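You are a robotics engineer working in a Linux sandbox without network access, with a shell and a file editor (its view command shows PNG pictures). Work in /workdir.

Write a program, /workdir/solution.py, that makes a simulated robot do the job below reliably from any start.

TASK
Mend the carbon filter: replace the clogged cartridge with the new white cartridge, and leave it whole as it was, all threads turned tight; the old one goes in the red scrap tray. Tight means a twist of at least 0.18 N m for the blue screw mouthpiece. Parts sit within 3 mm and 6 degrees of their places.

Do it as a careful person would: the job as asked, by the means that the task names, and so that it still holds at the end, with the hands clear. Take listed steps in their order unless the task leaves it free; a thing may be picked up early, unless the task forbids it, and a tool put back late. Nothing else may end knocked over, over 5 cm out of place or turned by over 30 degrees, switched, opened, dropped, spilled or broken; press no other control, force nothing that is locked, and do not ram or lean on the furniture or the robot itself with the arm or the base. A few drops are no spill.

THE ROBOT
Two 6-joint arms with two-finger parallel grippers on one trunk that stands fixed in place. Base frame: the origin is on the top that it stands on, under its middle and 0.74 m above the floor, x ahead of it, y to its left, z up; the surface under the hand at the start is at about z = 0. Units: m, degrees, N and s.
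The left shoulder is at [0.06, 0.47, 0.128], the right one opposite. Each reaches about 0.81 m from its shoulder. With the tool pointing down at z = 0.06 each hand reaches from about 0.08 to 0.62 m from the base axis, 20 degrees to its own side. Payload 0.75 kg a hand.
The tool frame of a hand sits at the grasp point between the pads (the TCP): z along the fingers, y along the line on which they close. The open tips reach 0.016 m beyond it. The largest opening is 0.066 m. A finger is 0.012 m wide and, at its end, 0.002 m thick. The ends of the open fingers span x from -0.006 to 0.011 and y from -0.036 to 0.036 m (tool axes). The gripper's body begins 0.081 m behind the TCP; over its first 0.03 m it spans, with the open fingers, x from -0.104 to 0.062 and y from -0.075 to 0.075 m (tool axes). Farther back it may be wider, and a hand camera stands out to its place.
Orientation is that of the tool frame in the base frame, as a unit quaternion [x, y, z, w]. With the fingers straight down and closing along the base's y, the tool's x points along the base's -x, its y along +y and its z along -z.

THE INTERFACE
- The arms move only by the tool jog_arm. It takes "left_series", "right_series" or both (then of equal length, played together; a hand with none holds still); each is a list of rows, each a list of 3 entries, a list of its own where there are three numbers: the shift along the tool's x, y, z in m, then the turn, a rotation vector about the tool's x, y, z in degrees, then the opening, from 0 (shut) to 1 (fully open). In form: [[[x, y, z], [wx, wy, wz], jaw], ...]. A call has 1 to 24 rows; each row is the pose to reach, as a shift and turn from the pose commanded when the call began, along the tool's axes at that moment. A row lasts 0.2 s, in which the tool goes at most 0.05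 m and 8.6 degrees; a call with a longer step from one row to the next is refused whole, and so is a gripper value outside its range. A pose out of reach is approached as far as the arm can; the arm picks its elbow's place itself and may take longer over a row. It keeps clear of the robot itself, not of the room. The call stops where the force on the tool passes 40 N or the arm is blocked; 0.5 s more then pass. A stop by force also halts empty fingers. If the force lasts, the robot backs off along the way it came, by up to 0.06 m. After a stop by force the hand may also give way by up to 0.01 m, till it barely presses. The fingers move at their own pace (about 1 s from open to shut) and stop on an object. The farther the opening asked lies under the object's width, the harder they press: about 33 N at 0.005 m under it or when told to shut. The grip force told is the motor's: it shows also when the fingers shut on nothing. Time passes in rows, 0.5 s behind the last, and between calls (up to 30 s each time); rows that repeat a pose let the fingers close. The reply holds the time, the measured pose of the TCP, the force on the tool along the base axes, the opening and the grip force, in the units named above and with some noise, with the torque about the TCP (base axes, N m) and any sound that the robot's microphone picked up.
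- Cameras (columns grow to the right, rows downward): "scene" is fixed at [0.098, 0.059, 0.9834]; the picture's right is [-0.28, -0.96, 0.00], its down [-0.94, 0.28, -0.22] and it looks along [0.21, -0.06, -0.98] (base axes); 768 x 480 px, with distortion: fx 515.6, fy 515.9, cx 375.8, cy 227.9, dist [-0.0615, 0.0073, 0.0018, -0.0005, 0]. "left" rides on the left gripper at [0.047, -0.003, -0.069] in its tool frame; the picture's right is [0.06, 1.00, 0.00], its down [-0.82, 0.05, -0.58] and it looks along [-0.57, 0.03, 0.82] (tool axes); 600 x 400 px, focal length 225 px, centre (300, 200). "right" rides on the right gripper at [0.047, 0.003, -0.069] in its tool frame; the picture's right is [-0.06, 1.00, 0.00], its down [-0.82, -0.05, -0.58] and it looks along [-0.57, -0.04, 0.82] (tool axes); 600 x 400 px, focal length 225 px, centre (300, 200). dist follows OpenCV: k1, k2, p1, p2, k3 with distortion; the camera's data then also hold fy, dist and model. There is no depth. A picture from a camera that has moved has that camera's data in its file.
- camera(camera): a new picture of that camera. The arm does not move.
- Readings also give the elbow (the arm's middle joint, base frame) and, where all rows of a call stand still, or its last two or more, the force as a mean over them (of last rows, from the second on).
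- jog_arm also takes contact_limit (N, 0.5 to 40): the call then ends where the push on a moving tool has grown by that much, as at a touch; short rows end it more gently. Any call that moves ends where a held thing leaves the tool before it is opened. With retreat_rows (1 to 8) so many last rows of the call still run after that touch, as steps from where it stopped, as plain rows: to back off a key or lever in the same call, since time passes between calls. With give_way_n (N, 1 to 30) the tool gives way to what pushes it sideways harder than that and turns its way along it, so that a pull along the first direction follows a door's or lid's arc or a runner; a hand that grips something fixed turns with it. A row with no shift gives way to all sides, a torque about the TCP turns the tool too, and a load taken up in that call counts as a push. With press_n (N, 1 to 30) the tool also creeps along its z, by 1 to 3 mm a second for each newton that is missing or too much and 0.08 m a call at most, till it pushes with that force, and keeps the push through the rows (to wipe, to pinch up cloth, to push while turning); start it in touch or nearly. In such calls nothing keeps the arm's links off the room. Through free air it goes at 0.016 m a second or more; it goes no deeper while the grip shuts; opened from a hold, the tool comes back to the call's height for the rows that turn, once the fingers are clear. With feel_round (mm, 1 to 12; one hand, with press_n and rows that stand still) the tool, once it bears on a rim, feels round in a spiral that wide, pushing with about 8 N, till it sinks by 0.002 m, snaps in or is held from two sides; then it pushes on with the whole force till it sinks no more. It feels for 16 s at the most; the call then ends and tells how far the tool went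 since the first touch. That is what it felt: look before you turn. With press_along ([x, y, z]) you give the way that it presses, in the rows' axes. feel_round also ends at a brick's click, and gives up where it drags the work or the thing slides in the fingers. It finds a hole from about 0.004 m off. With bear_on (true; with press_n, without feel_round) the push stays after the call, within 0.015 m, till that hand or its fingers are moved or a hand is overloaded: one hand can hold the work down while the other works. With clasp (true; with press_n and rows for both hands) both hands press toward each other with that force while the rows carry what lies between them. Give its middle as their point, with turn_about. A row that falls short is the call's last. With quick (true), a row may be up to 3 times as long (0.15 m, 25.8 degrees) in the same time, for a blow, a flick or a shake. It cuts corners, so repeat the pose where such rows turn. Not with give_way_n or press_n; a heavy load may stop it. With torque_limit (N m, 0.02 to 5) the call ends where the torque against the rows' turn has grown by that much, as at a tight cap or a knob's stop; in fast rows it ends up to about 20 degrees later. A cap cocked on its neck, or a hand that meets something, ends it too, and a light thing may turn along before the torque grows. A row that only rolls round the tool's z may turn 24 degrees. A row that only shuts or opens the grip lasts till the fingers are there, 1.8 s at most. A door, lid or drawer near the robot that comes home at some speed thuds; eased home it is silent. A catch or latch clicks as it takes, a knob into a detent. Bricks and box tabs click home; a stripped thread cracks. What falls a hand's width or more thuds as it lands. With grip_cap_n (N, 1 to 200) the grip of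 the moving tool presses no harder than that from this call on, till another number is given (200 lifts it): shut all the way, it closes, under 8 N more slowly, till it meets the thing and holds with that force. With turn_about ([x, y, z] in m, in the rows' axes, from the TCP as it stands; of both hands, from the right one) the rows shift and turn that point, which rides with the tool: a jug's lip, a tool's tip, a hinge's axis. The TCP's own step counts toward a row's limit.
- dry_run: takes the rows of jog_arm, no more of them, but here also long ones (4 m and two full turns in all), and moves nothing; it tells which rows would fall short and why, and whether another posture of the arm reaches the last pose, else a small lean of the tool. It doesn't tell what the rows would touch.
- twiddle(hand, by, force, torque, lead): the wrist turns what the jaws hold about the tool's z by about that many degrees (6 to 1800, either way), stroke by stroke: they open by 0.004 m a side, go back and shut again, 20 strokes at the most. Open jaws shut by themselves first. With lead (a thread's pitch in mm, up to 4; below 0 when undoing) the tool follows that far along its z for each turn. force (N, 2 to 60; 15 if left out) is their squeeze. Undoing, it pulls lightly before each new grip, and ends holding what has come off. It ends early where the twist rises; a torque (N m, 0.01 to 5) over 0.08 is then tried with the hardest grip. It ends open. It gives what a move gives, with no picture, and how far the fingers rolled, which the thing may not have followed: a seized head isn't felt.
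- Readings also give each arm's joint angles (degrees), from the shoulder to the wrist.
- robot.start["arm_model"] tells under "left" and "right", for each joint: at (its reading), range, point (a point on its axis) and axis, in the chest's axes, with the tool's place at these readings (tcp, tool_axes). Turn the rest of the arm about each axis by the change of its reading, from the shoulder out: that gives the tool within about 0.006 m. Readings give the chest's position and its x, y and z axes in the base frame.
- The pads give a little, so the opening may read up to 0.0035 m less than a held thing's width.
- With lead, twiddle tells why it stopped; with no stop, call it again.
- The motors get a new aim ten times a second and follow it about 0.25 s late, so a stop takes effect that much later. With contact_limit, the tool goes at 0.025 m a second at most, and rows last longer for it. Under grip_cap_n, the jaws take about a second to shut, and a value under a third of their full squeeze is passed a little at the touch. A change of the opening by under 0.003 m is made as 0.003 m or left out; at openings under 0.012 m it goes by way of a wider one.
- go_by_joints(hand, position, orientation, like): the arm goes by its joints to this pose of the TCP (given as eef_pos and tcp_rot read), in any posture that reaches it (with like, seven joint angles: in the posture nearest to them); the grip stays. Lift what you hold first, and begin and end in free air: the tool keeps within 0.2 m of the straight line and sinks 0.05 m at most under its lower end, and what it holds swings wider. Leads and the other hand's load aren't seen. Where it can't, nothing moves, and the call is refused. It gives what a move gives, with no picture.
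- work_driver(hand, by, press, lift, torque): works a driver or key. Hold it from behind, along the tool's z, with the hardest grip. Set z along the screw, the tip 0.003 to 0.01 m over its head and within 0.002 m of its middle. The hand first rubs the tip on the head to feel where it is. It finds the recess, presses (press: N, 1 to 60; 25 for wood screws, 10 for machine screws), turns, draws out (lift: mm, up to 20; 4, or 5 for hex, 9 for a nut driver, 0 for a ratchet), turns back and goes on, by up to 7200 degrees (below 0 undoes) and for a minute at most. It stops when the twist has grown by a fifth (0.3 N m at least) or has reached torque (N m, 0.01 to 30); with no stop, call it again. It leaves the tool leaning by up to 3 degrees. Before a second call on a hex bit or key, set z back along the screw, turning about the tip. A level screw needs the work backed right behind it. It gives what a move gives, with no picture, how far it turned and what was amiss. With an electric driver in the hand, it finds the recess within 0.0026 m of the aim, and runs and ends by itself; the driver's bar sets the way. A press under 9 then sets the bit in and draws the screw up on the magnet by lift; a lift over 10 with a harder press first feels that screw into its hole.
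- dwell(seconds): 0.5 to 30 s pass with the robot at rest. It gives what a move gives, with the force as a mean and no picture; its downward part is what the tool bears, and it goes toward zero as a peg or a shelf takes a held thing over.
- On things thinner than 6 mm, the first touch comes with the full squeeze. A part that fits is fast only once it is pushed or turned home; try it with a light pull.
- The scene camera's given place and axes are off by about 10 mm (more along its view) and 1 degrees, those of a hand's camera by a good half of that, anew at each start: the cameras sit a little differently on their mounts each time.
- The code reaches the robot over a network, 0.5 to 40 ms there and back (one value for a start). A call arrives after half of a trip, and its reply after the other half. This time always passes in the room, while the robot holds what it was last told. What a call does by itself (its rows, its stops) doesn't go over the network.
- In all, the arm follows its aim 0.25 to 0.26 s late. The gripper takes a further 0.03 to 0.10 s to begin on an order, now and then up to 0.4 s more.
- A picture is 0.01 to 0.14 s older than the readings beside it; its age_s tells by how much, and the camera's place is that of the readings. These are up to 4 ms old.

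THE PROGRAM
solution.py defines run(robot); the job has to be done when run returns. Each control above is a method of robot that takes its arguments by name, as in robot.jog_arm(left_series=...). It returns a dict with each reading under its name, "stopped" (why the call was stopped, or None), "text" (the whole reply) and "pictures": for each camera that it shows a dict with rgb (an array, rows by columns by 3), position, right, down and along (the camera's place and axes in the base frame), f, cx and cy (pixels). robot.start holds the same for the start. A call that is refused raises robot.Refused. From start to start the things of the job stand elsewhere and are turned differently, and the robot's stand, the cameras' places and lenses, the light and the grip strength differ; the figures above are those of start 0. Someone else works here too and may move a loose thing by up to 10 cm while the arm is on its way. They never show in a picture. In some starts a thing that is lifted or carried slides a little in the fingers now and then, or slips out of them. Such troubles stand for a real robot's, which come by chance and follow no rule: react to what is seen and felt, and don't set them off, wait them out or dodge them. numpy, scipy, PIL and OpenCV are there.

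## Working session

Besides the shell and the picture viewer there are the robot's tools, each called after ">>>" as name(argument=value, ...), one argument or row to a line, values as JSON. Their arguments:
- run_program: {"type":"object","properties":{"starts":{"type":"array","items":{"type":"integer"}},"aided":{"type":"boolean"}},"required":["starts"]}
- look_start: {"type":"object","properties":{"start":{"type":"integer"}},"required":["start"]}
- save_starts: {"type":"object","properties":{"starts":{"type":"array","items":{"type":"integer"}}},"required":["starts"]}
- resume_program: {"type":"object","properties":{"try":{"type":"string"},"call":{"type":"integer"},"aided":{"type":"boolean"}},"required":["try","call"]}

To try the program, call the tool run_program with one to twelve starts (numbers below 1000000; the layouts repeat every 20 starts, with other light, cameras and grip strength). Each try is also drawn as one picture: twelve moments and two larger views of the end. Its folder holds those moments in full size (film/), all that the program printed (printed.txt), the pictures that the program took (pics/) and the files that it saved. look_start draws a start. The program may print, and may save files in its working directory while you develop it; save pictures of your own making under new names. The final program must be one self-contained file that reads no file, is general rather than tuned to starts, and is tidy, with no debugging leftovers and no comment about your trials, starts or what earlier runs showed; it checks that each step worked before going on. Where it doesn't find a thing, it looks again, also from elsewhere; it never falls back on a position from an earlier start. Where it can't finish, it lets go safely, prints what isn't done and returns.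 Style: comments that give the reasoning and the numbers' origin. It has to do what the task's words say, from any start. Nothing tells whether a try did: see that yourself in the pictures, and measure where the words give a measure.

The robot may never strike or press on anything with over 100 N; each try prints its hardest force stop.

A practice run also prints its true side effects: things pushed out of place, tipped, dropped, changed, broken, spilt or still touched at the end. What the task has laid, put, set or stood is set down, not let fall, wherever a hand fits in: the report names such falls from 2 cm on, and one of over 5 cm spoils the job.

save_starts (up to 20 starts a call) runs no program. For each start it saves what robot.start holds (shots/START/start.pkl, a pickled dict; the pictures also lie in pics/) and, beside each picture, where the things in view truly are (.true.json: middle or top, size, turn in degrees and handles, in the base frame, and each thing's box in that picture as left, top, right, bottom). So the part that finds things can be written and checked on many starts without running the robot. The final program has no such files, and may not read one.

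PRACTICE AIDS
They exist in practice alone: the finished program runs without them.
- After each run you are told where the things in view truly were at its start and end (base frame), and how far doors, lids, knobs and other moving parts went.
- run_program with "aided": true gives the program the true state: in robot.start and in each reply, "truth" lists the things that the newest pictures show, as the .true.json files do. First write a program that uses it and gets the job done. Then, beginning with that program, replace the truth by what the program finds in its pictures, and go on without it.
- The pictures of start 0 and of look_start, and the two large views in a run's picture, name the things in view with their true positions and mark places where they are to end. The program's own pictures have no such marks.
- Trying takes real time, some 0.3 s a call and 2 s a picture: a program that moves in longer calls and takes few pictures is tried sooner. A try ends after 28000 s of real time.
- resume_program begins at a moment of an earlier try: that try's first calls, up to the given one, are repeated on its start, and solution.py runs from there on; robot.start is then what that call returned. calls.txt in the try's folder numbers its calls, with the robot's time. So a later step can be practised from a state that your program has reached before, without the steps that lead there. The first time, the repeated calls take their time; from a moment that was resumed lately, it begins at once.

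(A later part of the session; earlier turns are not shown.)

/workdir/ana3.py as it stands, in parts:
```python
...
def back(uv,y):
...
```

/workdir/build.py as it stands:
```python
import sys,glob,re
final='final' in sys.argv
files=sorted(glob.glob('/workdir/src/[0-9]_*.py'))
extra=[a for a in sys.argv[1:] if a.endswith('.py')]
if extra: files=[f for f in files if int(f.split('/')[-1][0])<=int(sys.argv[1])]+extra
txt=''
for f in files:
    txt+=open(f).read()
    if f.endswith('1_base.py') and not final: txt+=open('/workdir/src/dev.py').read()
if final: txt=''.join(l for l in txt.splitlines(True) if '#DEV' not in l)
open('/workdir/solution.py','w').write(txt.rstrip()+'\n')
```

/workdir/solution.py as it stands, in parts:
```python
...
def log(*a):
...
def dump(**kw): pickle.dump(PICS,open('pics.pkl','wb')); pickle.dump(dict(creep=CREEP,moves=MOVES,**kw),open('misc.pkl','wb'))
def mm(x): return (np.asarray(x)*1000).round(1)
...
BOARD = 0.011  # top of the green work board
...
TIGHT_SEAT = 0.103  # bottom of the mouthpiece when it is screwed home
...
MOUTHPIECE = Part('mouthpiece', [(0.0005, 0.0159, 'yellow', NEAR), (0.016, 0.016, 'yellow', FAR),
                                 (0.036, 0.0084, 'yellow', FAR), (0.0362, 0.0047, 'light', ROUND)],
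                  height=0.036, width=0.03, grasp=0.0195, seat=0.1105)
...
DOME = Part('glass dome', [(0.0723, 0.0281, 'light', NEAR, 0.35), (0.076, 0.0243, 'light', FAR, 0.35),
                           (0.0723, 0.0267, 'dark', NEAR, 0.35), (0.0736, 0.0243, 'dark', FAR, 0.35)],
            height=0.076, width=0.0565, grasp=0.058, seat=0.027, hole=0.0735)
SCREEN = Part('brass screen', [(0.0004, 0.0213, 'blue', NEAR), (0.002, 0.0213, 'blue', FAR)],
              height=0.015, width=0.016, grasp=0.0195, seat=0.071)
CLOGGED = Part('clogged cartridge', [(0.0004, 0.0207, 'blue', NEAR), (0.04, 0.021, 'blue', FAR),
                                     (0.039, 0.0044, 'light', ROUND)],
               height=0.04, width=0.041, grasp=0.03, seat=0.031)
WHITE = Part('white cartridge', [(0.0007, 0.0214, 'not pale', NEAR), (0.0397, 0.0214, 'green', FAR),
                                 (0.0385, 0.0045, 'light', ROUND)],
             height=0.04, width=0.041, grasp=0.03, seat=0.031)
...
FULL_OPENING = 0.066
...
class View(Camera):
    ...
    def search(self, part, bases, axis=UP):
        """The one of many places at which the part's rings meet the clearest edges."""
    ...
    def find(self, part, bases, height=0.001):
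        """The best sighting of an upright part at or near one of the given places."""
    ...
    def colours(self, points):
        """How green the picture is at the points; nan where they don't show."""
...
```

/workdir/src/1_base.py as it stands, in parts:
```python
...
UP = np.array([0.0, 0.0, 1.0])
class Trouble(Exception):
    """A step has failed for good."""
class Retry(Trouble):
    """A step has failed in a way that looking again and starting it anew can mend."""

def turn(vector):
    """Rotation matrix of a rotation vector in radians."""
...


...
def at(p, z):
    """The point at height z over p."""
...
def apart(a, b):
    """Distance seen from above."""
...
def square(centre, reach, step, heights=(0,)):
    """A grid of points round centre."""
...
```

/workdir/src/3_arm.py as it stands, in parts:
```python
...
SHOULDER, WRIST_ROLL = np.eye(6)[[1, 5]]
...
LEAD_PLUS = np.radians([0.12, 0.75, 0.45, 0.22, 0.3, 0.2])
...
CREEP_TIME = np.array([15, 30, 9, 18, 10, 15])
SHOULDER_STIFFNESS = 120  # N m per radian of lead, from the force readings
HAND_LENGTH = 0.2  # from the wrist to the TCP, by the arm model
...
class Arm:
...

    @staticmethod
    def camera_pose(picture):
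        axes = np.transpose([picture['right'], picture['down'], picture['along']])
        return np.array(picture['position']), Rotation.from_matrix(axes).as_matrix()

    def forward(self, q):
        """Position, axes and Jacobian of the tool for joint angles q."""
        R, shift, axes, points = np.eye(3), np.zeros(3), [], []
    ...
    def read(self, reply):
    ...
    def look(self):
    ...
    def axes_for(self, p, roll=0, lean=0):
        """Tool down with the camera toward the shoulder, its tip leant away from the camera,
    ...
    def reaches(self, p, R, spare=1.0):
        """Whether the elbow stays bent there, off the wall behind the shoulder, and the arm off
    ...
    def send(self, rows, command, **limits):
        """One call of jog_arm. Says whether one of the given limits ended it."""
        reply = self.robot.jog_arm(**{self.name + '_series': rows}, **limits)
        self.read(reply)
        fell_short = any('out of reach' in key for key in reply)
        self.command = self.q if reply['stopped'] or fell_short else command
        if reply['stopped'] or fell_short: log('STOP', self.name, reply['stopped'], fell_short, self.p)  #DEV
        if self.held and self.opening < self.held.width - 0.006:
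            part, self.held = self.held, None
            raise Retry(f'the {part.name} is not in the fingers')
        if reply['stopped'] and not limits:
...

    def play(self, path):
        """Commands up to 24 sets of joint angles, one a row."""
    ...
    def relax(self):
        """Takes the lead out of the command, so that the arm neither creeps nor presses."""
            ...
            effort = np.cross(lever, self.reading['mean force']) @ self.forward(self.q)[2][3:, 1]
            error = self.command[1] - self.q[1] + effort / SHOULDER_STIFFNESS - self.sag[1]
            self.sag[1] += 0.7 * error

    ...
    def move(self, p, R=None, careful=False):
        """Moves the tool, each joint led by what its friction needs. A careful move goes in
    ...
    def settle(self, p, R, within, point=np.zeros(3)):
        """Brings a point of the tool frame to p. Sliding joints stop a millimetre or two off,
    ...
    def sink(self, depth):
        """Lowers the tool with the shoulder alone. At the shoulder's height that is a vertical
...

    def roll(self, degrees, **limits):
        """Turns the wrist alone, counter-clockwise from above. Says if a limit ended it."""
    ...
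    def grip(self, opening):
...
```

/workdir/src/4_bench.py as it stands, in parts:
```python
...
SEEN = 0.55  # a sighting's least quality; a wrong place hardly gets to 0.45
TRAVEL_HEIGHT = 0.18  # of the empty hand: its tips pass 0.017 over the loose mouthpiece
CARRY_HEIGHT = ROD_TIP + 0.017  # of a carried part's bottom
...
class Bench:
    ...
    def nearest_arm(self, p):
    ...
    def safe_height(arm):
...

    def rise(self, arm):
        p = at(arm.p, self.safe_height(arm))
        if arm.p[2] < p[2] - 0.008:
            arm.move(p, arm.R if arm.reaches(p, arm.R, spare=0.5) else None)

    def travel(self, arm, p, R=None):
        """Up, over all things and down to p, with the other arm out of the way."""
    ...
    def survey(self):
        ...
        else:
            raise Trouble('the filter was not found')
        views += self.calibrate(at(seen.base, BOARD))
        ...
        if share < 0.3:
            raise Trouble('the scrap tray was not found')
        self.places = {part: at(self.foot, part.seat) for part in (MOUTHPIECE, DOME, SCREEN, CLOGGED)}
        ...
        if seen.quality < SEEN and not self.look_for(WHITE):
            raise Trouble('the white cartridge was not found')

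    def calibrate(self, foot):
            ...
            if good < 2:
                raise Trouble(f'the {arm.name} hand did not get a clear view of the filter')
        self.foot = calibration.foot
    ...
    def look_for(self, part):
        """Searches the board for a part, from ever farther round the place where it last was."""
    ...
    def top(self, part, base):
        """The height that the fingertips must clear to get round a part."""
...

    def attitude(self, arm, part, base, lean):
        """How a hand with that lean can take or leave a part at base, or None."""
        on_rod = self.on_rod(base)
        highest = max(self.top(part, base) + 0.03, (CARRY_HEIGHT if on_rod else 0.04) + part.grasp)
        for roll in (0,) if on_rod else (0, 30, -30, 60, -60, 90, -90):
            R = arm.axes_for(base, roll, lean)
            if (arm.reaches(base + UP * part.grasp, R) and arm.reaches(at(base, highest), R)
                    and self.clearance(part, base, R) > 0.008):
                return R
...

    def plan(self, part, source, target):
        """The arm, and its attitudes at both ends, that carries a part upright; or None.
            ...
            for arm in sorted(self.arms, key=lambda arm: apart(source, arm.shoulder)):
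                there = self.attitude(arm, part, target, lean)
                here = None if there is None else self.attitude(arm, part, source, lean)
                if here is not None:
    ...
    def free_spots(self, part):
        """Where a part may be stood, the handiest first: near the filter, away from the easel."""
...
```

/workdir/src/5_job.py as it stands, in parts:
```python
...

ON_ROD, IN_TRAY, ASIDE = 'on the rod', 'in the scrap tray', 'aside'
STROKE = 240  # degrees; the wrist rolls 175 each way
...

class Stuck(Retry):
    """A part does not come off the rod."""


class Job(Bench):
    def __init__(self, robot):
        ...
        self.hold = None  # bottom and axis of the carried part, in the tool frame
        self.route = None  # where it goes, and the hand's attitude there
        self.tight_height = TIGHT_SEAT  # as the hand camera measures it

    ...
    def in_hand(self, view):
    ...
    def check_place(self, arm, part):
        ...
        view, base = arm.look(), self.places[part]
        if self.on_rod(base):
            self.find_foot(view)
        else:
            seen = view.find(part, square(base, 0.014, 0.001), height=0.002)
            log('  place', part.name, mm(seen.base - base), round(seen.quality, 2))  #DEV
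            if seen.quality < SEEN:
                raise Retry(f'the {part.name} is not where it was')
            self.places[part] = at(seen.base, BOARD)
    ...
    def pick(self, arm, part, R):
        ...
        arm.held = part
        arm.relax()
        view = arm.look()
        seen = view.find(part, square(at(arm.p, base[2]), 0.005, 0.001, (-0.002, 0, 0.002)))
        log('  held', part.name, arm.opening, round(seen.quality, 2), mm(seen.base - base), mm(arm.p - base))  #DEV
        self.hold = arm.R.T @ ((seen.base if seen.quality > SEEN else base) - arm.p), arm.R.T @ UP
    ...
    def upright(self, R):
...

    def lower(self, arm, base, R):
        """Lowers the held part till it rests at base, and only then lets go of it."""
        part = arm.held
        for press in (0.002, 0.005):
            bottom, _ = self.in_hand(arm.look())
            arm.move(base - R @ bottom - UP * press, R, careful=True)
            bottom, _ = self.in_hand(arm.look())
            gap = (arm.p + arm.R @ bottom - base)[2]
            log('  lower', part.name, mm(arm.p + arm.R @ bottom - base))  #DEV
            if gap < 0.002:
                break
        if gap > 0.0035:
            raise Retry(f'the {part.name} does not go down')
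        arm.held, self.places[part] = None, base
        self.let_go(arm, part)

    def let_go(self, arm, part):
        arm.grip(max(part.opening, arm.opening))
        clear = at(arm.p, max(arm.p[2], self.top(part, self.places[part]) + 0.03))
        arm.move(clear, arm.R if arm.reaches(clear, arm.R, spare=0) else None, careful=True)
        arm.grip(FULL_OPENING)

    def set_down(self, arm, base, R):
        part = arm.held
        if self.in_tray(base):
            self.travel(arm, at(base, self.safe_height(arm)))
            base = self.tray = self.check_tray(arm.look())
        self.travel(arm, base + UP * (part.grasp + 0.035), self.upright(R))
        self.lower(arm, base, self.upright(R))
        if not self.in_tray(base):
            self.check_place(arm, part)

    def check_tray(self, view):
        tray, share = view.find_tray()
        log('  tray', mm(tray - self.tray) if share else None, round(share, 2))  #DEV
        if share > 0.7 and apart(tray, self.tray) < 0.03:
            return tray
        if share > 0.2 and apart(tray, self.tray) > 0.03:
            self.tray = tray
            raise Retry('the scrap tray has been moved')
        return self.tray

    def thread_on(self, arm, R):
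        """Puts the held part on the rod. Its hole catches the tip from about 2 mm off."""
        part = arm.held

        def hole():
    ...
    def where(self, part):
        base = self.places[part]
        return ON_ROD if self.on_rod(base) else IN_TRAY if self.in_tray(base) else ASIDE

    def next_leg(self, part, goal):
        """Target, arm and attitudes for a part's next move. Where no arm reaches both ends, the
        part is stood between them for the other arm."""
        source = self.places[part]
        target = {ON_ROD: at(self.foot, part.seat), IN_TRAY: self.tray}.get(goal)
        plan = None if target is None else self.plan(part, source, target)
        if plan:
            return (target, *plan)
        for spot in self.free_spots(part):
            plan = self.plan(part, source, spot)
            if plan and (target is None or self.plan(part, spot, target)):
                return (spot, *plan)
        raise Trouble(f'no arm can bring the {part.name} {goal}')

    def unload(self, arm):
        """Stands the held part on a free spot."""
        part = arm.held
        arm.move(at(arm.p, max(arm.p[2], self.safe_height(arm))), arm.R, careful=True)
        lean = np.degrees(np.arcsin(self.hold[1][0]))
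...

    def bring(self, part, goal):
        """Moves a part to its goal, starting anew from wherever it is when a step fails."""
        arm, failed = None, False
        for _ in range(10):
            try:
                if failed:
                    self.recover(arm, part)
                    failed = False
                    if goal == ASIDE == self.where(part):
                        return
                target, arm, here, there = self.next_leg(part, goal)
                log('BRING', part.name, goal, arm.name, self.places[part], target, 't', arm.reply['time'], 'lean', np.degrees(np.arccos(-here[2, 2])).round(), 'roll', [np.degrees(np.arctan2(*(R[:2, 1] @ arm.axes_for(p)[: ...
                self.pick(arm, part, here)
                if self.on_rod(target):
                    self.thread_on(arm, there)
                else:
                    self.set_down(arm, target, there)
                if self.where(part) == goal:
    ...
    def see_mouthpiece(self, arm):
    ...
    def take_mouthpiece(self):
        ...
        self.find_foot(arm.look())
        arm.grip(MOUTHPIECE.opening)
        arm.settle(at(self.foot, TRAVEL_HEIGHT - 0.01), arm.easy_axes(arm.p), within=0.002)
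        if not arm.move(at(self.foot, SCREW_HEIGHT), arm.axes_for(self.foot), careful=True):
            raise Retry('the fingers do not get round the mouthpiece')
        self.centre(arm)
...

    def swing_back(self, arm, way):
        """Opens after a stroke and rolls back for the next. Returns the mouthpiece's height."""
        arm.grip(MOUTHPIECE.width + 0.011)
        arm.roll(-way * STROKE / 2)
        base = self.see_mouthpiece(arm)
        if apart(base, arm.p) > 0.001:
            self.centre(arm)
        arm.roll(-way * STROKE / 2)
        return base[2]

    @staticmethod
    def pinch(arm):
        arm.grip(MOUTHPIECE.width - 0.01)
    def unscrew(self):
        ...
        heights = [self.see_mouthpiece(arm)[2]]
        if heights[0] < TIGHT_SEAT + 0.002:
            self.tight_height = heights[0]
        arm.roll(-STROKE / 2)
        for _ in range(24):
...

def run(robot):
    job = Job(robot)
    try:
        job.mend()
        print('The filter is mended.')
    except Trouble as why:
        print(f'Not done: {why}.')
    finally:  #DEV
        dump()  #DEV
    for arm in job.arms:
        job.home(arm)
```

View /workdir/start0/pics/000_scene.png

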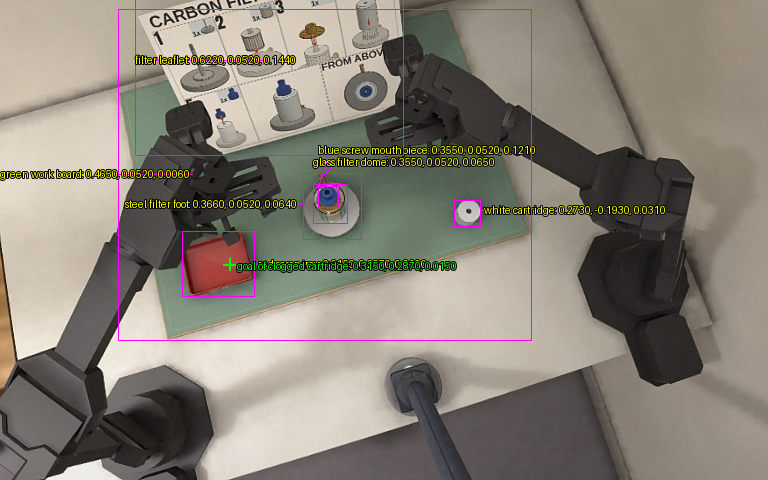

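```bash
cd /workdir && cp -r src src_bak_028 && python3 - <<'EOF'
import re
def sub(f,a,b,n=1):
    s=open(f).read(); assert s.count(a)>=1,(f,a); assert n!=1 or s.count(a)==1,(f,a,s.count(a)); open(f,'w').write(s.replace(a,b))
sub('src/1_base.py','''def turn(vector):''','''class Lost(Retry):
    """A part is not where it was thought to be."""


class Stuck(Trouble):
    """The mouthpiece is still on its thread."""


def turn(vector):''')
f='src/3_arm.py'
sub(f,'''SHOULDER_STIFFNESS = 120  # N m per radian of lead, from the force readings''','''STIFFNESS = 120  # N m per radian of the shoulder's lead, from the force readings''')
sub(f,'effort / SHOULDER_STIFFNESS','effort / STIFFNESS')
sub(f,'''        reply = self.robot.jog_arm(**{self.name + '_series': rows}, **limits)
''','''        try:
            reply = self.robot.jog_arm(**{self.name + '_series': rows}, **limits)
        except self.robot.Refused as why:
            raise Retry(f'a move of the {self.name} arm was refused: {why}') from why
''')
sub(f,"raise Retry(f'the {part.name} is not in the fingers')","raise Lost(f'the {part.name} is not in the fingers')")
sub(f,'''    def roll(self, degrees''','''    def bear_down(self, newtons):
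        """Presses the tool down, with the shoulder led far enough to follow what gives way."""
        levers = -self.forward(self.q)[2][2]
        self.play([self.q + self.sag + SHOULDER * LEAD_PLUS + newtons * levers / STIFFNESS])

    def roll(self, degrees''')
f='src/4_bench.py'
sub(f,'''    def rise(self, arm):
        p = at(arm.p, self.safe_height(arm))
        if arm.p[2] < p[2] - 0.008:
            arm.move(p, arm.R if arm.reaches(p, arm.R, spare=0.5) else None)
''','''    def rise(self, arm, z=None, careful=False):
        """Straight up; the hand keeps its attitude if the arm's reach allows it."""
        p = at(arm.p, z or self.safe_height(arm))
        if arm.p[2] < p[2] - 0.008:
            arm.move(p, arm.R if arm.reaches(p, arm.R, spare=0) else None, careful)
''')
sub(f,"raise Trouble('the filter was not found')","raise Retry('the filter was not found')")
sub(f,"raise Trouble('the scrap tray was not found')","raise Retry('the scrap tray was not found')")
sub(f,"raise Trouble('the white cartridge was not found')","raise Retry('the white cartridge was not found')")
sub(f,"raise Trouble(f'the {arm.name} hand did not","raise Retry(f'the {arm.name} hand did not")
sub(f,'''    def attitude(self, arm, part, base, lean):
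        """How a hand with that lean can take or leave a part at base, or None."""
        on_rod = self.on_rod(base)
''','''    def attitude(self, arm, part, base, lean, spare=1):
        """How a hand with that lean can take or leave a part at base, or None."""
        on_rod = self.on_rod(base)
        spare = 1 if on_rod else spare
''')
sub(f,'''            if (arm.reaches(base + UP * part.grasp, R) and arm.reaches(at(base, highest), R)
                    and self''','''            if (all(arm.reaches(at(base, z), R, spare) for z in (base[2] + part.grasp, highest))
                    and self''')
sub(f,"def plan(self, part, source, target):","def plan(self, part, source, target, spare):")
sub(f,"self.attitude(arm, part, target, lean)","self.attitude(arm, part, target, lean, spare)")
sub(f,"self.attitude(arm, part, source, lean)","self.attitude(arm, part, source, lean, spare)")
EOF
python3 - <<'EOF'
s=open('/workdir/src/5_job.py').read()
def rep(name,new):
    global s
    import re
    m=re.search(r'(    @staticmethod\n)?    def '+name+r'\(.*?(?=\n    def |\n    @static|\n    # ----|\n\ndef )',s,re.S); assert m,name
    s=s[:m.start()]+new.strip('\n')+'\n'+s[m.end():]
s=s.replace('''class Stuck(Retry):
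    """A part does not come off the rod."""


''','')
s=s.replace("        self.route = None  # where it goes, and the hand's attitude there\n","")
s=s.replace("self.tight_height = TIGHT_SEAT  # as the hand camera measures it","self.tight_height = None  # of the mouthpiece at first, as the hand camera measures it")
s=s.replace("raise Retry(f'the {part.name} is not where it was')","raise Lost(f'the {part.name} is not where it was')")
rep('pick','''
    def grasp(self, arm, part, R):
        """Closes the fingers on a part, and measures how it sits in them."""
        base = self.places[part]
        hover = self.top(part, base) + 0.03
        arm.grip(FULL_OPENING)
        self.travel(arm, at(base, hover), R)
        base = self.check_place(arm, part)
        arm.grip(part.opening)
        arm.settle(at(base, hover), R, within=0.0015)
        if not arm.move(base + UP * part.grasp, R, careful=True):
            raise Retry(f'the fingers do not get round the {part.name}')
        if not self.on_rod(base):  # from this low, too little of the foot shows
            base = self.check_place(arm, part)
        arm.settle(base + UP * part.grasp, R, within=0.001)
        arm.grip(0)
        arm.held = part
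        arm.relax()
        seen = arm.look().find(part, square(at(arm.p, base[2]), 0.005, 0.001, (-0.002, 0, 0.002)))
        log('  held', part.name, arm.opening, round(seen.quality, 2), mm(seen.base - base), mm(arm.p - base))  #DEV
        self.hold = arm.R.T @ ((seen.base if seen.quality > SEEN else base) - arm.p), arm.R.T @ UP

    def lift(self, arm, R):
        part = arm.held
        base = self.places[part]
        way = (CARRY_HEIGHT if self.on_rod(base) else 0.04) - base[2]
        if not arm.move(at(base, arm.p[2] + way), R, careful=True):
            self.lower(arm, base, R)
            threaded = part is MOUTHPIECE and self.on_rod(base)
            raise (Stuck if threaded else Retry)(f'the {part.name} does not come up')
''')
rep('lower','''
    def lower(self, arm, base, R):
        """Lowers the held part till it rests at base, and only then lets go of it."""
        part = arm.held
        bottom = self.in_hand(arm.look())[0]
        for press in (0.002, 0.005, 0.005, 0.008):
            arm.move(base - R @ bottom - UP * press, R, careful=True)
            bottom = self.in_hand(arm.look())[0]
            gap = (arm.p + arm.R @ bottom - base)[2]
            log('  lower', part.name, mm(arm.p + arm.R @ bottom - base))  #DEV
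            if gap < 0.002:
                break
            if gap > 0.008 and self.on_rod(base):
                # It has caught on the rod: up a little, and down again from the very middle.
                log('CAUGHT', part.name, gap)  #DEV
                arm.move(arm.p + UP * 0.004, R, careful=True)
                arm.settle(at(self.foot, base[2] + gap + 0.003), R, 0.0003, bottom)
                arm.sink(0.007)
        if gap > 0.006:
            raise Retry(f'the {part.name} does not go down')
        arm.held, self.places[part] = None, base
        self.let_go(arm, part)
''')
rep('let_go','''
    def let_go(self, arm, part):
        arm.grip(max(part.opening, arm.opening))
        self.rise(arm, self.top(part, self.places[part]) + 0.03, careful=True)
        arm.grip(FULL_OPENING)
''')
rep('set_down','''
    def set_down(self, arm, base, R):
        part = arm.held
        if self.in_tray(base):
            self.travel(arm, at(base, self.safe_height(arm)))
            base = self.tray = self.check_tray(arm.look())
        self.travel(arm, base + UP * (part.grasp + 0.035), self.upright(R))
        self.lower(arm, base, self.upright(R))
        if not self.in_tray(base):
            self.check_place(arm, part)
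        elif not self.tray_is_filled():
            raise Lost(f'the {part.name} is not in the scrap tray')

    def tray_is_filled(self):
        """Whether something of a cartridge's size, 13 cm² end on, hides the tray's red floor."""
        arm = self.nearest_arm(self.tray)
        self.travel(arm, at(self.tray, TRAVEL_HEIGHT))
        view = arm.look()
        self.tray = self.check_tray(view)
        step = 0.002
        hidden = np.sum(view.colours(square(self.tray, 0.034, step)) > -5) * step ** 2
        log('  filled', round(hidden * 1e4, 1))  #DEV
        return hidden > 0.0005
''')
rep('next_leg','''
    def next_leg(self, part, goal):
        """Target, arm and attitudes for a part's next move. Where no arm reaches both ends, the
        part is stood between them for the other arm. A nearly straight arm follows its commands
        badly, so ways with twice the least reach to spare come first."""
        source = self.places[part]
        target = {ON_ROD: at(self.foot, part.seat), IN_TRAY: self.tray}.get(goal)
        if target is not None:
            plan = self.plan(part, source, target, 2) or self.plan(part, source, target, 1)
            if plan:
                return (target, *plan)
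        for spare in (2, 1):
            for spot in self.free_spots(part):
                plan = self.plan(part, source, spot, spare)
                if plan and (target is None or self.plan(part, spot, target, spare)):
                    return (spot, *plan)
        raise Trouble(f'no arm can bring the {part.name} {goal}')
''')
rep('unload','''
    def clear_hand(self, arm):
        """After a failed step: stands a held part on a free spot, or opens and draws back."""
        part = arm.held
        if part is None:
            arm.relax()
            # Low fingers open only as far as they must, so as to sweep nothing aside.
            arm.grip(min(arm.opening + 0.012, FULL_OPENING))
            self.rise(arm, careful=True)
            return arm.grip(FULL_OPENING)
        self.rise(arm, careful=True)
        lean = np.degrees(np.arcsin(self.hold[1][0]))
        for spare in (2, 1):
            for spot in self.free_spots(part):
                R = self.attitude(arm, part, spot, lean, spare)
                if R is not None:
                    return self.set_down(arm, spot, R)
        raise Trouble(f'there is no room to put the {part.name} down')
''')
rep('recover','''
    def persist(self, step, *arguments, tries=4):
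        """Runs a step, and starts it anew with empty hands where it fails."""
        for attempt in range(tries):
            try:
                for arm in self.arms * (attempt > 0):
                    self.clear_hand(arm)
                return step(*arguments)
            except Retry as why:
                print(f'Starting a step anew: {why}.')
                log('RETRY', why, [(arm.reply['time'], arm.p) for arm in self.arms])  #DEV
                reason = why
                if isinstance(why, Lost):
                    self.missing = why.part
                    self.places[why.part] = at(why.place, BOARD)
        raise Trouble(f'after {tries} tries {reason}')

    def recover(self, part):
        """Finds a part that has been moved or has slipped out of the fingers."""
        if not self.look_for(part):
            # If it is not in the tray, it has dropped back along the rod; the fingers will tell.
            in_tray = part is CLOGGED and self.tray_is_filled()
            self.places[part] = self.tray if in_tray else at(self.foot, part.seat)
''')
rep('bring','''
    def bring(self, part, goal):
        """Moves a part to its goal from wherever it is."""
        if self.missing:
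            self.recover(self.missing)
            self.missing = None
        while self.where(part) != goal or goal == ON_ROD:
            target, arm, here, there = self.next_leg(part, goal)
            log('BRING', part.name, goal, arm.name, self.places[part], target, 't', arm.reply['time'], 'lean', np.degrees(np.arccos(-here[2, 2])).round(), 'roll', [np.degrees(np.arctan2(*(R[:2, 1] @ arm.axes_for(p)[:2, :2]))).round() for R, p in ((here, self.places[part]), (there, target))])  #DEV
            self.grasp(arm, part, here)
            if self.where(part) == goal:
                return self.lower(arm, self.places[part], here)
            self.lift(arm, here)
            if self.on_rod(target):
                return self.thread_on(arm, there)
            self.set_down(arm, target, there)
''')
rep('swing_back','''
    def swing_back(self, arm, way):
        """Opens after a stroke and rolls back for the next. Returns the mouthpiece's height."""
        arm.relax()
        arm.grip(MOUTHPIECE.width + 0.011)
        arm.roll(-way * STROKE / 2)
        base = self.see_mouthpiece(arm)
        if apart(base, arm.p) > 0.001:
            self.centre(arm)
        arm.roll(-way * STROKE / 2)
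        return base[2]
''')
rep('pinch','''
    @staticmethod
    def pinch(arm):
        """Takes hold for a stroke. Pressing down keeps the loose filter from turning along."""
        arm.grip(MOUTHPIECE.width - 0.01)
        arm.bear_down(3)
''')
s=s.replace('''        if heights[0] < TIGHT_SEAT + 0.002:
            self.tight_height = heights[0]
''','''        self.tight_height = self.tight_height or heights[0]
''')
s=s.replace('''        arm.grip(MOUTHPIECE.opening)
        self.let_go(arm, MOUTHPIECE)

    def feel_home''','''        arm.relax()
        self.let_go(arm, MOUTHPIECE)

    def feel_home''')
rep('mend','''
    def take_off_mouthpiece(self):
        for _ in range(3):
            self.persist(self.unscrew)
            try:
                return self.persist(self.bring, MOUTHPIECE, ASIDE, tries=8)
            except Stuck:
                print('The mouthpiece needs more turns.')
        raise Trouble('the mouthpiece does not come off')

    def mend(self):
        self.persist(self.survey, tries=3)
        self.take_off_mouthpiece()
        for part, goal in ((DOME, ASIDE), (SCREEN, ASIDE), (CLOGGED, IN_TRAY), (WHITE, ON_ROD),
                           (SCREEN, ON_ROD), (DOME, ON_ROD), (MOUTHPIECE, ON_ROD)):
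            self.persist(self.bring, part, goal, tries=8)
        self.persist(self.screw_on)
''')
s=s[:s.index('def run(robot)')]+'''def run(robot):
    job = Job(robot)
    try:
        job.mend()
        print('The filter is mended.')
    except Trouble as why:
        print(f'Not done: {why}.')
    finally:  #DEV
        dump()  #DEV
    for arm in job.arms:
        try:
            job.persist(job.clear_hand, arm)
            job.persist(job.home, arm)
        except Trouble as why:
            print(f'The {arm.name} arm is not parked: {why}.')
'''
s=s.replace("        self.tight_height = None","        self.missing = None  # a part that has to be looked for\n        self.tight_height = None")
s=s.replace("raise Lost(f'the {part.name} is not where it was')","raise Lost(part, base, 'where it was')")
s=s.replace("raise Lost(f'the {part.name} is not in the scrap tray')","raise Lost(part, base, IN_TRAY)")
open('/workdir/src/5_job.py','w').write(s)
f='/workdir/src/3_arm.py'; t=open(f).read().replace("raise Lost(f'the {part.name} is not in the fingers')","raise Lost(part, self.p, 'in the fingers')"); open(f,'w').write(t)
f='/workdir/src/1_base.py'; t=open(f).read().replace('''    """A part is not where it was thought to be."""
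''','''    """A part is not at the place where it was thought to be."""

    def __init__(self, part, place, where):
        super().__init__(f'the {part.name} is not {where}')
        self.part, self.place = part, place
'''); open(f,'w').write(t)
EOF
cd /workdir && python3 build.py && python3 -m pyflakes solution.py 2>/dev/null | head; python3 -c "import ast;ast.parse(open('solution.py').read())"; grep -n "def " src/5_job.py | tr -s ' ' | tr '\n' ' ' | cut -c1-1500
```

```text
10: def __init__(self, robot): 18: def in_hand(self, view): 38: def check_place(self, arm, part): 51: def grasp(self, arm, part, R): 72: def lift(self, arm, R): 81: def upright(self, R): 85: def lower(self, arm, base, R): 107: def let_go(self, arm, part): 112: def set_down(self, arm, base, R): 124: def tray_is_filled(self): 135: def check_tray(self, view): 145: def thread_on(self, arm, R): 149: def hole(): 179: def where(self, part): 183: def next_leg(self, part, goal): 200: def clear_hand(self, arm): 218: def persist(self, step, *arguments, tries=4): 234: def recover(self, part): 241: def bring(self, part, goal): 259: def see_mouthpiece(self, arm): 269: def take_mouthpiece(self): 282: def centre(self, arm): 287: def swing_back(self, arm, way): 299: def pinch(arm): 304: def unscrew(self): 321: def screw_on(self): 339: def feel_home(self, arm): 363: def take_off_mouthpiece(self): 372: def mend(self): 381:def run(robot): 
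```

```bash
cd /workdir && python3 - <<'EOF'
def sub(f,a,b,n=1):
    s=open(f).read(); assert s.count(a)==1,(f,a,s.count(a)); open(f,'w').write(s.replace(a,b))
f='src/5_job.py'
sub(f,'''        return ON_ROD if self.on_rod(base) else IN_TRAY if self.in_tray(base) else ASIDE
''','''        if self.on_rod(base):
            return ON_ROD
        if self.in_tray(base):
            return IN_TRAY
        return ASIDE if apart(base, self.foot) > 0.11 else IN_THE_WAY
''')
sub(f,"ON_ROD, IN_TRAY, ASIDE = 'on the rod', 'in the scrap tray', 'aside'","ON_ROD, IN_TRAY, ASIDE, IN_THE_WAY = 'on the rod', 'in the scrap tray', 'aside', 'in the way'")
EOF
python3 build.py
cat > rep.py <<'EOF'
import sys,glob,re,numpy as np
np.set_printoptions(suppress=True,precision=1,linewidth=200)
def nums(s): return np.array([float(x) for x in re.findall(r'-?\d+\.?\d*(?:e-?\d+)?',s)])
S=[];E=[];F=[];H={};Lo=[];Pl=[]
for d in sorted(glob.glob(f'runs/{sys.argv[1]}*'),key=lambda d:int(d.split('start')[1])):
    try: T=open(d+'/log.txt').read().splitlines()
    except: continue
    ent=[nums(l[l.index('['):]) for l in T if l.startswith('  entered')]
    tw=[l[9:] for l in T if l.startswith('  twists')]
    st=[nums(l) for l in T if l.startswith('  settle')]; S+=st; E+=ent
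    F+=[nums(l) for l in T if l.startswith('  foot')]; Lo+=[nums(l[l.index('['):]) for l in T if l.startswith('  lower')]; Pl+=[nums(l[l.index('['):]) for l in T if l.startswith('  place')]
    print(d[5:],'legs',sum(l.startswith('BRING') for l in T),'creeps',int(sum(s[0] for s in st)),'entered',np.array([e[2] for e in ent]),*tw,*[l.strip() for l in T if l.startswith('  filled')])
    lf=[l for l in T if l.startswith('look_for')]
    for i,l in enumerate(T):
        if l.startswith('look_for') and i+1<len(T) and T[i+1].startswith('look_for'): continue
        if l.startswith(('RETRY','look_for','TOPPLE','CAUGHT')) or 'SLID' in l or (l.startswith('STOP') and 'left the tool' not in l): print('      ',re.sub(r' +',' ',l.replace('array',''))[:170])
for n,A in (('entered',E),('foot',F),('lower',Lo),('place',Pl)):
    if A:
        A=np.array([a[:4] if n in('foot','place') else a[:3] for a in A]); print(n,len(A),'xy 50/90/100',np.percentile(np.hypot(A[:,0],A[:,1]),[50,90,100]),'z',np.percentile(A[:,2],[0,10,50,90,100]),'q',np.percentile(A[:,-1]*100,[0,5,50]) if A.shape[1]>3 else '')
S=np.array(S); print('settle n',np.percentile(S[:,0],[50,90,100]),'angle',np.percentile(S[:,7],[50,90,100]))
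EOF
df -h /workdir | tail -1; du -sh runs
```

```text
/dev/vda        252G  5.8G   76G   8% /
4.2G	runs
```

>>> run_program(
  starts=[44,51,54,42],
)

```text
start 44: the program ran to its end; ended at 2051 s after 1376 calls; force stops 0; side effects: none; picture: runs/029_start44/film.png
truly, at the start (base frame, m): white cartridge middle [0.25, -0.306, 0.031], turned 14.0 degrees; glass filter dome middle [0.305, -0.048, 0.065], turned -90.0 degrees; blue screw mouthpiece middle [0.305, -0.048, 0.121], turned -90.0 degrees; scrap top [0.265, 0.187, 0.015], turned -90.0 degrees; steel filter foot middle [0.316, -0.048, 0.064], turned -90.0 degrees; red scrap tray middle [0.265, 0.187, 0.02], turned -90.0 degrees; green work board middle [0.415, -0.048, 0.006], turned -90.0 degrees; filter leaflet middle [0.572, -0.048, 0.144], turned -90.0 degrees
truly, at the end (base frame, m): white cartridge middle [0.305, -0.05, 0.051], turned 36.0 degrees; brass filter screen middle [0.305, -0.05, 0.079], turned -87.0 degrees; glass filter dome middle [0.304, -0.048, 0.065], turned -67.0 degrees; blue screw mouthpiece middle [0.305, -0.049, 0.121], turned -13.0 degrees; clogged cartridge middle [0.265, 0.184, 0.035], turned -78.0 degrees; scrap top [0.265, 0.187, 0.015], turned -90.0 degrees; red scrap tray middle [0.265, 0.187, 0.02], turned -90.0 degrees; steel filter foot middle [0.316, -0.049, 0.064], turned -90.0 degrees; filter leaflet middle [0.572, -0.048, 0.144], turned -90.0 degrees; green work board middle [0.415, -0.048, 0.006], turned -90.0 degrees
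Starting a step anew: the mouthpiece is not tight yet.
The filter is mended.

start 51: the program ran to its end; ended at 2838 s after 1698 calls; force stops 0; side effects: none; picture: runs/029_start51/film.png
truly, at the start (base frame, m): white cartridge middle [0.412, -0.191, 0.031], turned 82.0 degrees; glass filter dome middle [0.355, 0.002, 0.065], turned -90.0 degrees; blue screw mouthpiece middle [0.355, 0.002, 0.121], turned -90.0 degrees; scrap top [0.315, 0.237, 0.015], turned -90.0 degrees; steel filter foot middle [0.366, 0.002, 0.064], turned -90.0 degrees; green work board middle [0.465, 0.002, 0.006], turned -90.0 degrees; red scrap tray middle [0.315, 0.237, 0.02], turned -90.0 degrees; filter leaflet middle [0.622, 0.002, 0.144], turned -90.0 degrees
truly, at the end (base frame, m): glass filter dome middle [0.356, 0.004, 0.065], turned -67.0 degrees; blue screw mouthpiece middle [0.355, 0.003, 0.121], turned -172.0 degrees; clogged cartridge middle [0.316, 0.237, 0.035], turned -74.0 degrees; scrap top [0.315, 0.237, 0.015], turned -90.0 degrees; red scrap tray middle [0.315, 0.237, 0.02], turned -90.0 degrees; steel filter foot middle [0.366, 0.003, 0.064], turned -90.0 degrees; green work board middle [0.465, 0.002, 0.006], turned -90.0 degrees; filter leaflet middle [0.622, 0.002, 0.144], turned -90.0 degrees
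The brass screen missed the rod.
Starting a step anew: the mouthpiece turns hard.
The filter is mended.

start 54: the program ran to its end; ended at 2542 s after 1618 calls; force stops 0; side effects: none; picture: runs/029_start54/film.png
truly, at the start (base frame, m): white cartridge middle [0.267, -0.275, 0.031], turned -29.0 degrees; glass filter dome middle [0.355, -0.098, 0.065], turned -90.0 degrees; blue screw mouthpiece middle [0.355, -0.098, 0.121], turned -90.0 degrees; scrap top [0.315, 0.137, 0.015], turned -90.0 degrees; red scrap tray middle [0.315, 0.137, 0.02], turned -90.0 degrees; steel filter foot middle [0.366, -0.098, 0.064], turned -90.0 degrees; green work board middle [0.465, -0.098, 0.006], turned -90.0 degrees; filter leaflet middle [0.622, -0.098, 0.144], turned -90.0 degrees
truly, at the end (base frame, m): white cartridge middle [0.354, -0.099, 0.051], turned -22.0 degrees; brass filter screen middle [0.354, -0.099, 0.079], turned -92.0 degrees; glass filter dome middle [0.352, -0.1, 0.065], turned -146.0 degrees; blue screw mouthpiece middle [0.353, -0.1, 0.121], turned -117.0 degrees; clogged cartridge middle [0.315, 0.134, 0.035], turned -16.0 degrees; scrap top [0.315, 0.137, 0.015], turned -90.0 degrees; red scrap tray middle [0.315, 0.137, 0.02], turned -90.0 degrees; steel filter foot middle [0.364, -0.1, 0.064], turned -90.0 degrees; green work board middle [0.465, -0.098, 0.006], turned -90.0 degrees; filter leaflet middle [0.622, -0.098, 0.144], turned -90.0 degrees
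The white cartridge missed the rod.
The white cartridge missed the rod.
Starting a step anew: the mouthpiece turns hard.
The filter is mended.

start 42: the program ran to its end; ended at 1801 s after 1308 calls; force stops 0; side effects: none; picture: runs/029_start42/film.png
truly, at the start (base frame, m): white cartridge middle [0.253, -0.219, 0.031], turned -56.0 degrees; glass filter dome middle [0.255, 0.002, 0.065], turned -90.0 degrees; blue screw mouthpiece middle [0.255, 0.002, 0.121], turned -90.0 degrees; scrap top [0.215, 0.237, 0.015], turned -90.0 degrees; filter leaflet middle [0.522, 0.002, 0.144], turned -90.0 degrees; steel filter foot middle [0.266, 0.002, 0.064], turned -90.0 degrees; red scrap tray middle [0.215, 0.237, 0.02], turned -90.0 degrees; green work board middle [0.365, 0.002, 0.006], turned -90.0 degrees
truly, at the end (base frame, m): glass filter dome middle [0.256, 0.002, 0.065], turned -95.0 degrees; blue screw mouthpiece middle [0.255, 0.002, 0.121], turned 16.0 degrees; clogged cartridge middle [0.214, 0.236, 0.035], turned -79.0 degrees; scrap top [0.215, 0.237, 0.015], turned -90.0 degrees; red scrap tray middle [0.215, 0.237, 0.02], turned -90.0 degrees; filter leaflet middle [0.522, 0.002, 0.144], turned -90.0 degrees; green work board middle [0.365, 0.002, 0.006], turned -90.0 degrees; steel filter foot middle [0.266, 0.002, 0.064], turned -90.0 degrees
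Starting a step anew: the filter is not to be seen.
Starting a step anew: the mouthpiece turns hard.
The filter is mended.
```

```bash
cd /workdir && python3 rep.py 029; for s in 44 51 42; do echo == $s; grep -E "^  (mouth|twists)|RETRY|STOP" runs/029_start$s/log.txt | sed 's/  */ /g' | cut -c1-130 | awk '/mouth \[/{gsub(/[\[\]]/,""); printf "%s/%s ", $4,$6; next} {print ""; print}'; echo; done
```

```text
029_start42 legs 9 creeps 72 entered [ -7.7 -11.   -7.8  -5.1] [0.18 0.23 0.27 0.32] filled 28.0
        hand brass screen 0.73 1.0 SLID [ 0. -0.3 6.2] [-5.6 0.1 -0.5]
       RETRY the filter is not to be seen [(1074.8, ([0.2519, 0.0045, 0.0934])), (937.8, ([ 0.3781, -0.3277, 0.2506]))]
        hand glass dome 0.14 0.93 SLID [ 1.6 -0.5 3.7] [-3.1 0.6 0.1]
       STOP left stopped in row 12 (left hand): the torque grew by the amount asked; the commanded pose is now the measured one False [0.2516 0.0034 0.1195]
       RETRY the mouthpiece turns hard [(1586.5, ([0.2516, 0.0034, 0.1195])), (1116.8, ([ 0.377 , -0.3267, 0.2523]))]
029_start44 legs 8 creeps 116 entered [-10.6  -6.2  -8.2  -5.2] [0.2  0.24 0.19 0.15 0.11 0.09 0.14 0.14] [0.18 0.26 0.26 0.33] filled 31.2
       RETRY the mouthpiece is not tight yet [(1250.2, ([0.3688, 0.3309, 0.2612])), (1882.3, ([ 0.3031, -0.0504, 0.1191]))]
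029_start51 legs 8 creeps 207 entered [-6.6 -2.1 -5.9 -7.4 -4.9] [0.27 0.15 0.15 0.14 0.16 0.22 0.19 0.22] filled 22.7
        hand glass dome 0.39 0.92 SLID [-1.2 -0.1 -3.2] [ 0.5 0.1 -0. ]
       STOP left stopped in row 3 (left hand): the torque grew by the amount asked; the commanded pose is now the measured one False [0.3487 0.0024 0.1205]
       RETRY the mouthpiece turns hard [(2493.5, ([0.3487, 0.0024, 0.1205])), (1983.5, ([ 0.3741, -0.3298, 0.2507]))]
029_start54 legs 9 creeps 164 entered [ -0.8  -1.9 -10.   -7.6  -9.1  -6.1] [0.24 0.27 0.35] filled 45.0
       STOP right stopped in row 7 (right hand): the torque grew by the amount asked; the commanded pose is now the measured one False [ 0.3501 -0.1012 0.1194]
       RETRY the mouthpiece turns hard [(872.9, ([0.3777, 0.3316, 0.2506])), (2315.4, ([ 0.3501, -0.1012, 0.1194]))]
entered 19 xy 50/90/100 [0.7 2.2 2.5] z [-11.  -10.1  -6.6  -2.1  -0.8] q 
foot 147 xy 50/90/100 [0.4 1.2 2.3] z [0. 0. 0. 0. 0.] q [44. 46. 57.]
lower 36 xy 50/90/100 [0.9 2.6 3. ] z [-1.5 -0.4  0.2  1.5  5. ] q 
place 50 xy 50/90/100 [0.4 2.3 7.2] z [-1.4 -0.9 -0.2  0.4  0.9] q [77.  82.5 98. ]
settle n [ 2.   8.5 14. ] angle [0.4 0.9 3.5]
== 44
102.9/123.7 103./124.3 103.9/122.9 104.6/121.9 105.6/120.8 106.3/120.6 107.1/119.7 107.9/119.8 107.9/119.8 108.5/123.7 109.6/124.6 110.2/120.9 110.1/120.9 110.2/124.1 110.3/124.1 110.4/125.3 110.4/124.7 110.5/124.5 109.9/124.2 109.9/124.2 108.7/123.6 107.9/122.7 107.6/120.9 106.5/119.7 106.5/119.8 105.5/122.5 104.7/119.8 
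 twists [0.2 0.24 0.19 0.15 0.11 0.09 0.14 0.14]

RETRY the mouthpiece is not tight yet [(1250.2, array([0.3688, 0.3309, 0.2612])), (1882.3, array([ 0.3031, -0.0504, 0.1191]))]
104.4/124.3 104.3/124.4 103.6/122.6 103.6/122.6 
 twists [0.18 0.26 0.26 0.33]

== 51
103.8/121.7 104.1/125.5 104.5/126.8 105.3/129.2 105.3/129.2 106.1/125.4 106.9/126.6 106.9/126.6 107.7/128.9 108.1/130.0 108.1/130.0 109.5/127.4 110.3/127.0 111./131.3 110.8/131.3 111./129.2 111.3/131.5 111.4/131.5 111.2/127.3 111.3/124.0 110.4/124.3 109.8/125.6 109.4/125.6 108.7/124.2 
STOP left stopped in row 3 (left hand): the torque grew by the amount asked; the commanded pose is now the measured one False [0.3

RETRY the mouthpiece turns hard [(2493.5, array([0.3487, 0.0024, 0.1205])), (1983.5, array([ 0.3741, -0.3298, 0.2507]))]
108.6/123.9 108.4/122.2 107.8/126.1 107.1/126.1 107.2/126.1 106./122.4 106./122.4 105.3/121.3 104.1/119.8 
 twists [0.27 0.15 0.15 0.14 0.16 0.22 0.19 0.22]

== 42
103./129.2 103.3/124.9 103.8/126.0 104.8/126.4 105.8/127.3 106.6/128.2 107.3/129.3 108./130.9 108.9/132.0 109.7/133.6 110.7/134.7 110.9/135.8 110.5/136.2 
RETRY the filter is not to be seen [(1074.8, array([0.2519, 0.0045, 0.0934])), (937.8, array([ 0.3781, -0.3277, 0.2506]))]
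110.7/128.5 110.8/124.7 109.7/121.7 108.9/119.6 108.8/119.6 108.4/122.3 107.5/121.4 106.4/120.4 105.5/119.6 
STOP left stopped in row 12 (left hand): the torque grew by the amount asked; the commanded pose is now the measured one False [0.

RETRY the mouthpiece turns hard [(1586.5, array([0.2516, 0.0034, 0.1195])), (1116.8, array([ 0.377 , -0.3267, 0.2523]))]
104.8/122.3 105./124.0 104.1/123.5 104.1/123.5 103.3/123.9 
 twists [0.18 0.23 0.27 0.32]
```

```bash
cd /workdir && grep -E -A45 "BRING white" runs/029_start54/log.txt | grep -vE "^  (hand|place|held)" | sed 's/  */ /g' | cut -c1-150 | head -34; echo; grep -B8 -A3 "RETRY the filter is not" runs/029_start42/log.txt | sed 's/  */ /g' | cut -c1-150; grep -E -A30 "BRING brass screen on" runs/029_start51/log.txt | grep -vE "^  (hand|place|held)" | sed 's/  */ /g' | cut -c1-150 | head -16
```

```text
BRING white cartridge on the rod right [ 0.2651 -0.2772 0.011 ] [ 0.3503 -0.0998 0.031 ] t 730.4 lean 0.0 roll [np.float64(0.0), np.float64(0.0)]
 settle 14 [ 1.9 -4.3 -0.8] [ 1.4 -0.8 -0. ] 0.2
 settle 4 [ 0. -1.1 -1.6] [ 0.7 -0.4 0. ] 0.36
 foot [ 0.4 -0.1 0. ] 0.6 43
 settle 0 [-0.1 1.4 -0.9] [-0.2 1.4 -1. ] 0.37
 foot [-0.2 -0.2 0. ] 0.58 42
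 settle 14 [-2.5 2.8 2. ] [0.1 1.1 2.6] 0.85
 foot [0.2 0.2 0. ] 0.56 40
 settle 9 [0.4 1.3 2.7] [-0. -0.1 0.3] 0.61
 foot [-0.1 -0.1 0. ] 0.58 42
 sink 9.8 16.0 6.1
 foot [-0.1 0.7 0. ] 0.6 43
 entered white cartridge [ 0.7 0.2 -0.8]
 foot [ 0.4 -0.4 0. ] 0.65 47
 settle 1 [ 0.2 -1.6 -2. ] [ 0. -1. -2.] 0.24
 foot [-0.3 0. 0. ] 0.62 45
 settle 12 [ 1.5 -1. 2.1] [-0. -0.1 -0.6] 0.16
 foot [ 0. -0.3 0. ] 0.62 45
 settle 6 [-0.1 -0.5 -0.5] [-0.1 -0.1 0.1] 0.16
 foot [0.4 0.4 0. ] 0.57 41
 sink 9.9 16.0 6.0
 foot [-0.2 -0.2 0. ] 0.61 43
 entered white cartridge [-0.9 -0.1 -1.9]
 foot [-0. -0.1 0. ] 0.6 43
 settle 0 [ 0.6 -0.1 1.2] [ 0.4 -0.3 1.4] 0.02
 foot [-0.1 -0. 0. ] 0.57 41
 settle 2 [ 0.9 -0.4 0.7] [-0.1 -0.3 0.7] 0.16
 foot [-0. -0.3 0. ] 0.61 44
 settle 3 [-0.1 -0.7 0.6] [-0.1 0.3 -0.6] 0.28

 hand glass dome 0.91 0.91 [-0.5 0.1 0. ] [ 0.4 -0.1 0. ]
 settle 2 [-0.7 -0.8 3.7] [-0.6 -0.2 -0.2] 0.42
 foot [0.4 0.1 0. ] 0.49 34
 hand glass dome 0.92 0.92 [-0.5 0.1 0. ] [ 0.4 -0.1 0. ]
 settle 3 [0.3 0.1 0.3] [ 0.1 0.1 -0.3] 0.2
 foot [0.1 0.2 0. ] 0.47 32
 hand glass dome 0.92 0.92 [-0.5 0.1 0. ] [ 0.4 -0.1 0. ]
 sink 10.3 12.0 11.6
RETRY the filter is not to be seen [(1074.8, array([0.2519, 0.0045, 0.0934])), (937.8, array([ 0.3781, -0.3277, 0.2506]))]
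 hand glass dome 0.91 0.91 [-0.3 0.1 0.1] [ 0.2 -0.1 0. ]
 hand glass dome 0.89 0.89 [-0.4 0.3 0. ] [ 0.3 -0.3 0. ]
 lower glass dome [0.7 0.5 0.3]
BRING brass screen on the rod right [ 0.2512 -0.0773 0.011 ] [0.3488 0.0027 0.071 ] t 1501.7 lean 4.0 roll [np.float64(-0.0), np.float64(-0.0)]
 settle 0 [-0.7 0.7 -1.1] [-0.6 0.4 -1.3] 0.52
 settle 4 [-2.2 0.8 -0.6] [-0.4 0.9 -0.1] 0.2
 foot [1.1 0.5 0. ] 0.58 36
 settle 1 [-0.6 -1.3 -2.7] [ 0.2 -0.6 -1.1] 0.3
 foot [-0.6 -0.3 0. ] 0.69 38
 settle 14 [ 0.3 -0.5 0.6] [ 0.6 0.9 -0.8] 0.58
 foot [0.7 0.2 0. ] 0.66 38
 settle 4 [ 1.3 1.1 -0.9] [0.1 0.1 0.2] 0.11
 foot [0.3 0.4 0. ] 0.59 33
 settle 2 [0.3 0.4 0.2] [-0.1 -0. 0.2] 0.11
 sink 9.8 16.0 5.7
 foot [ 0.1 -0.1 0. ] 0.61 35
 entered brass screen [-0.1 -0.5 -2.1]
 foot [-0.8 -0.1 0. ] 0.61 36
 settle 2 [-1.3 0.1 1.9] [ 0.4 0.3 -3.6] 0.75
```

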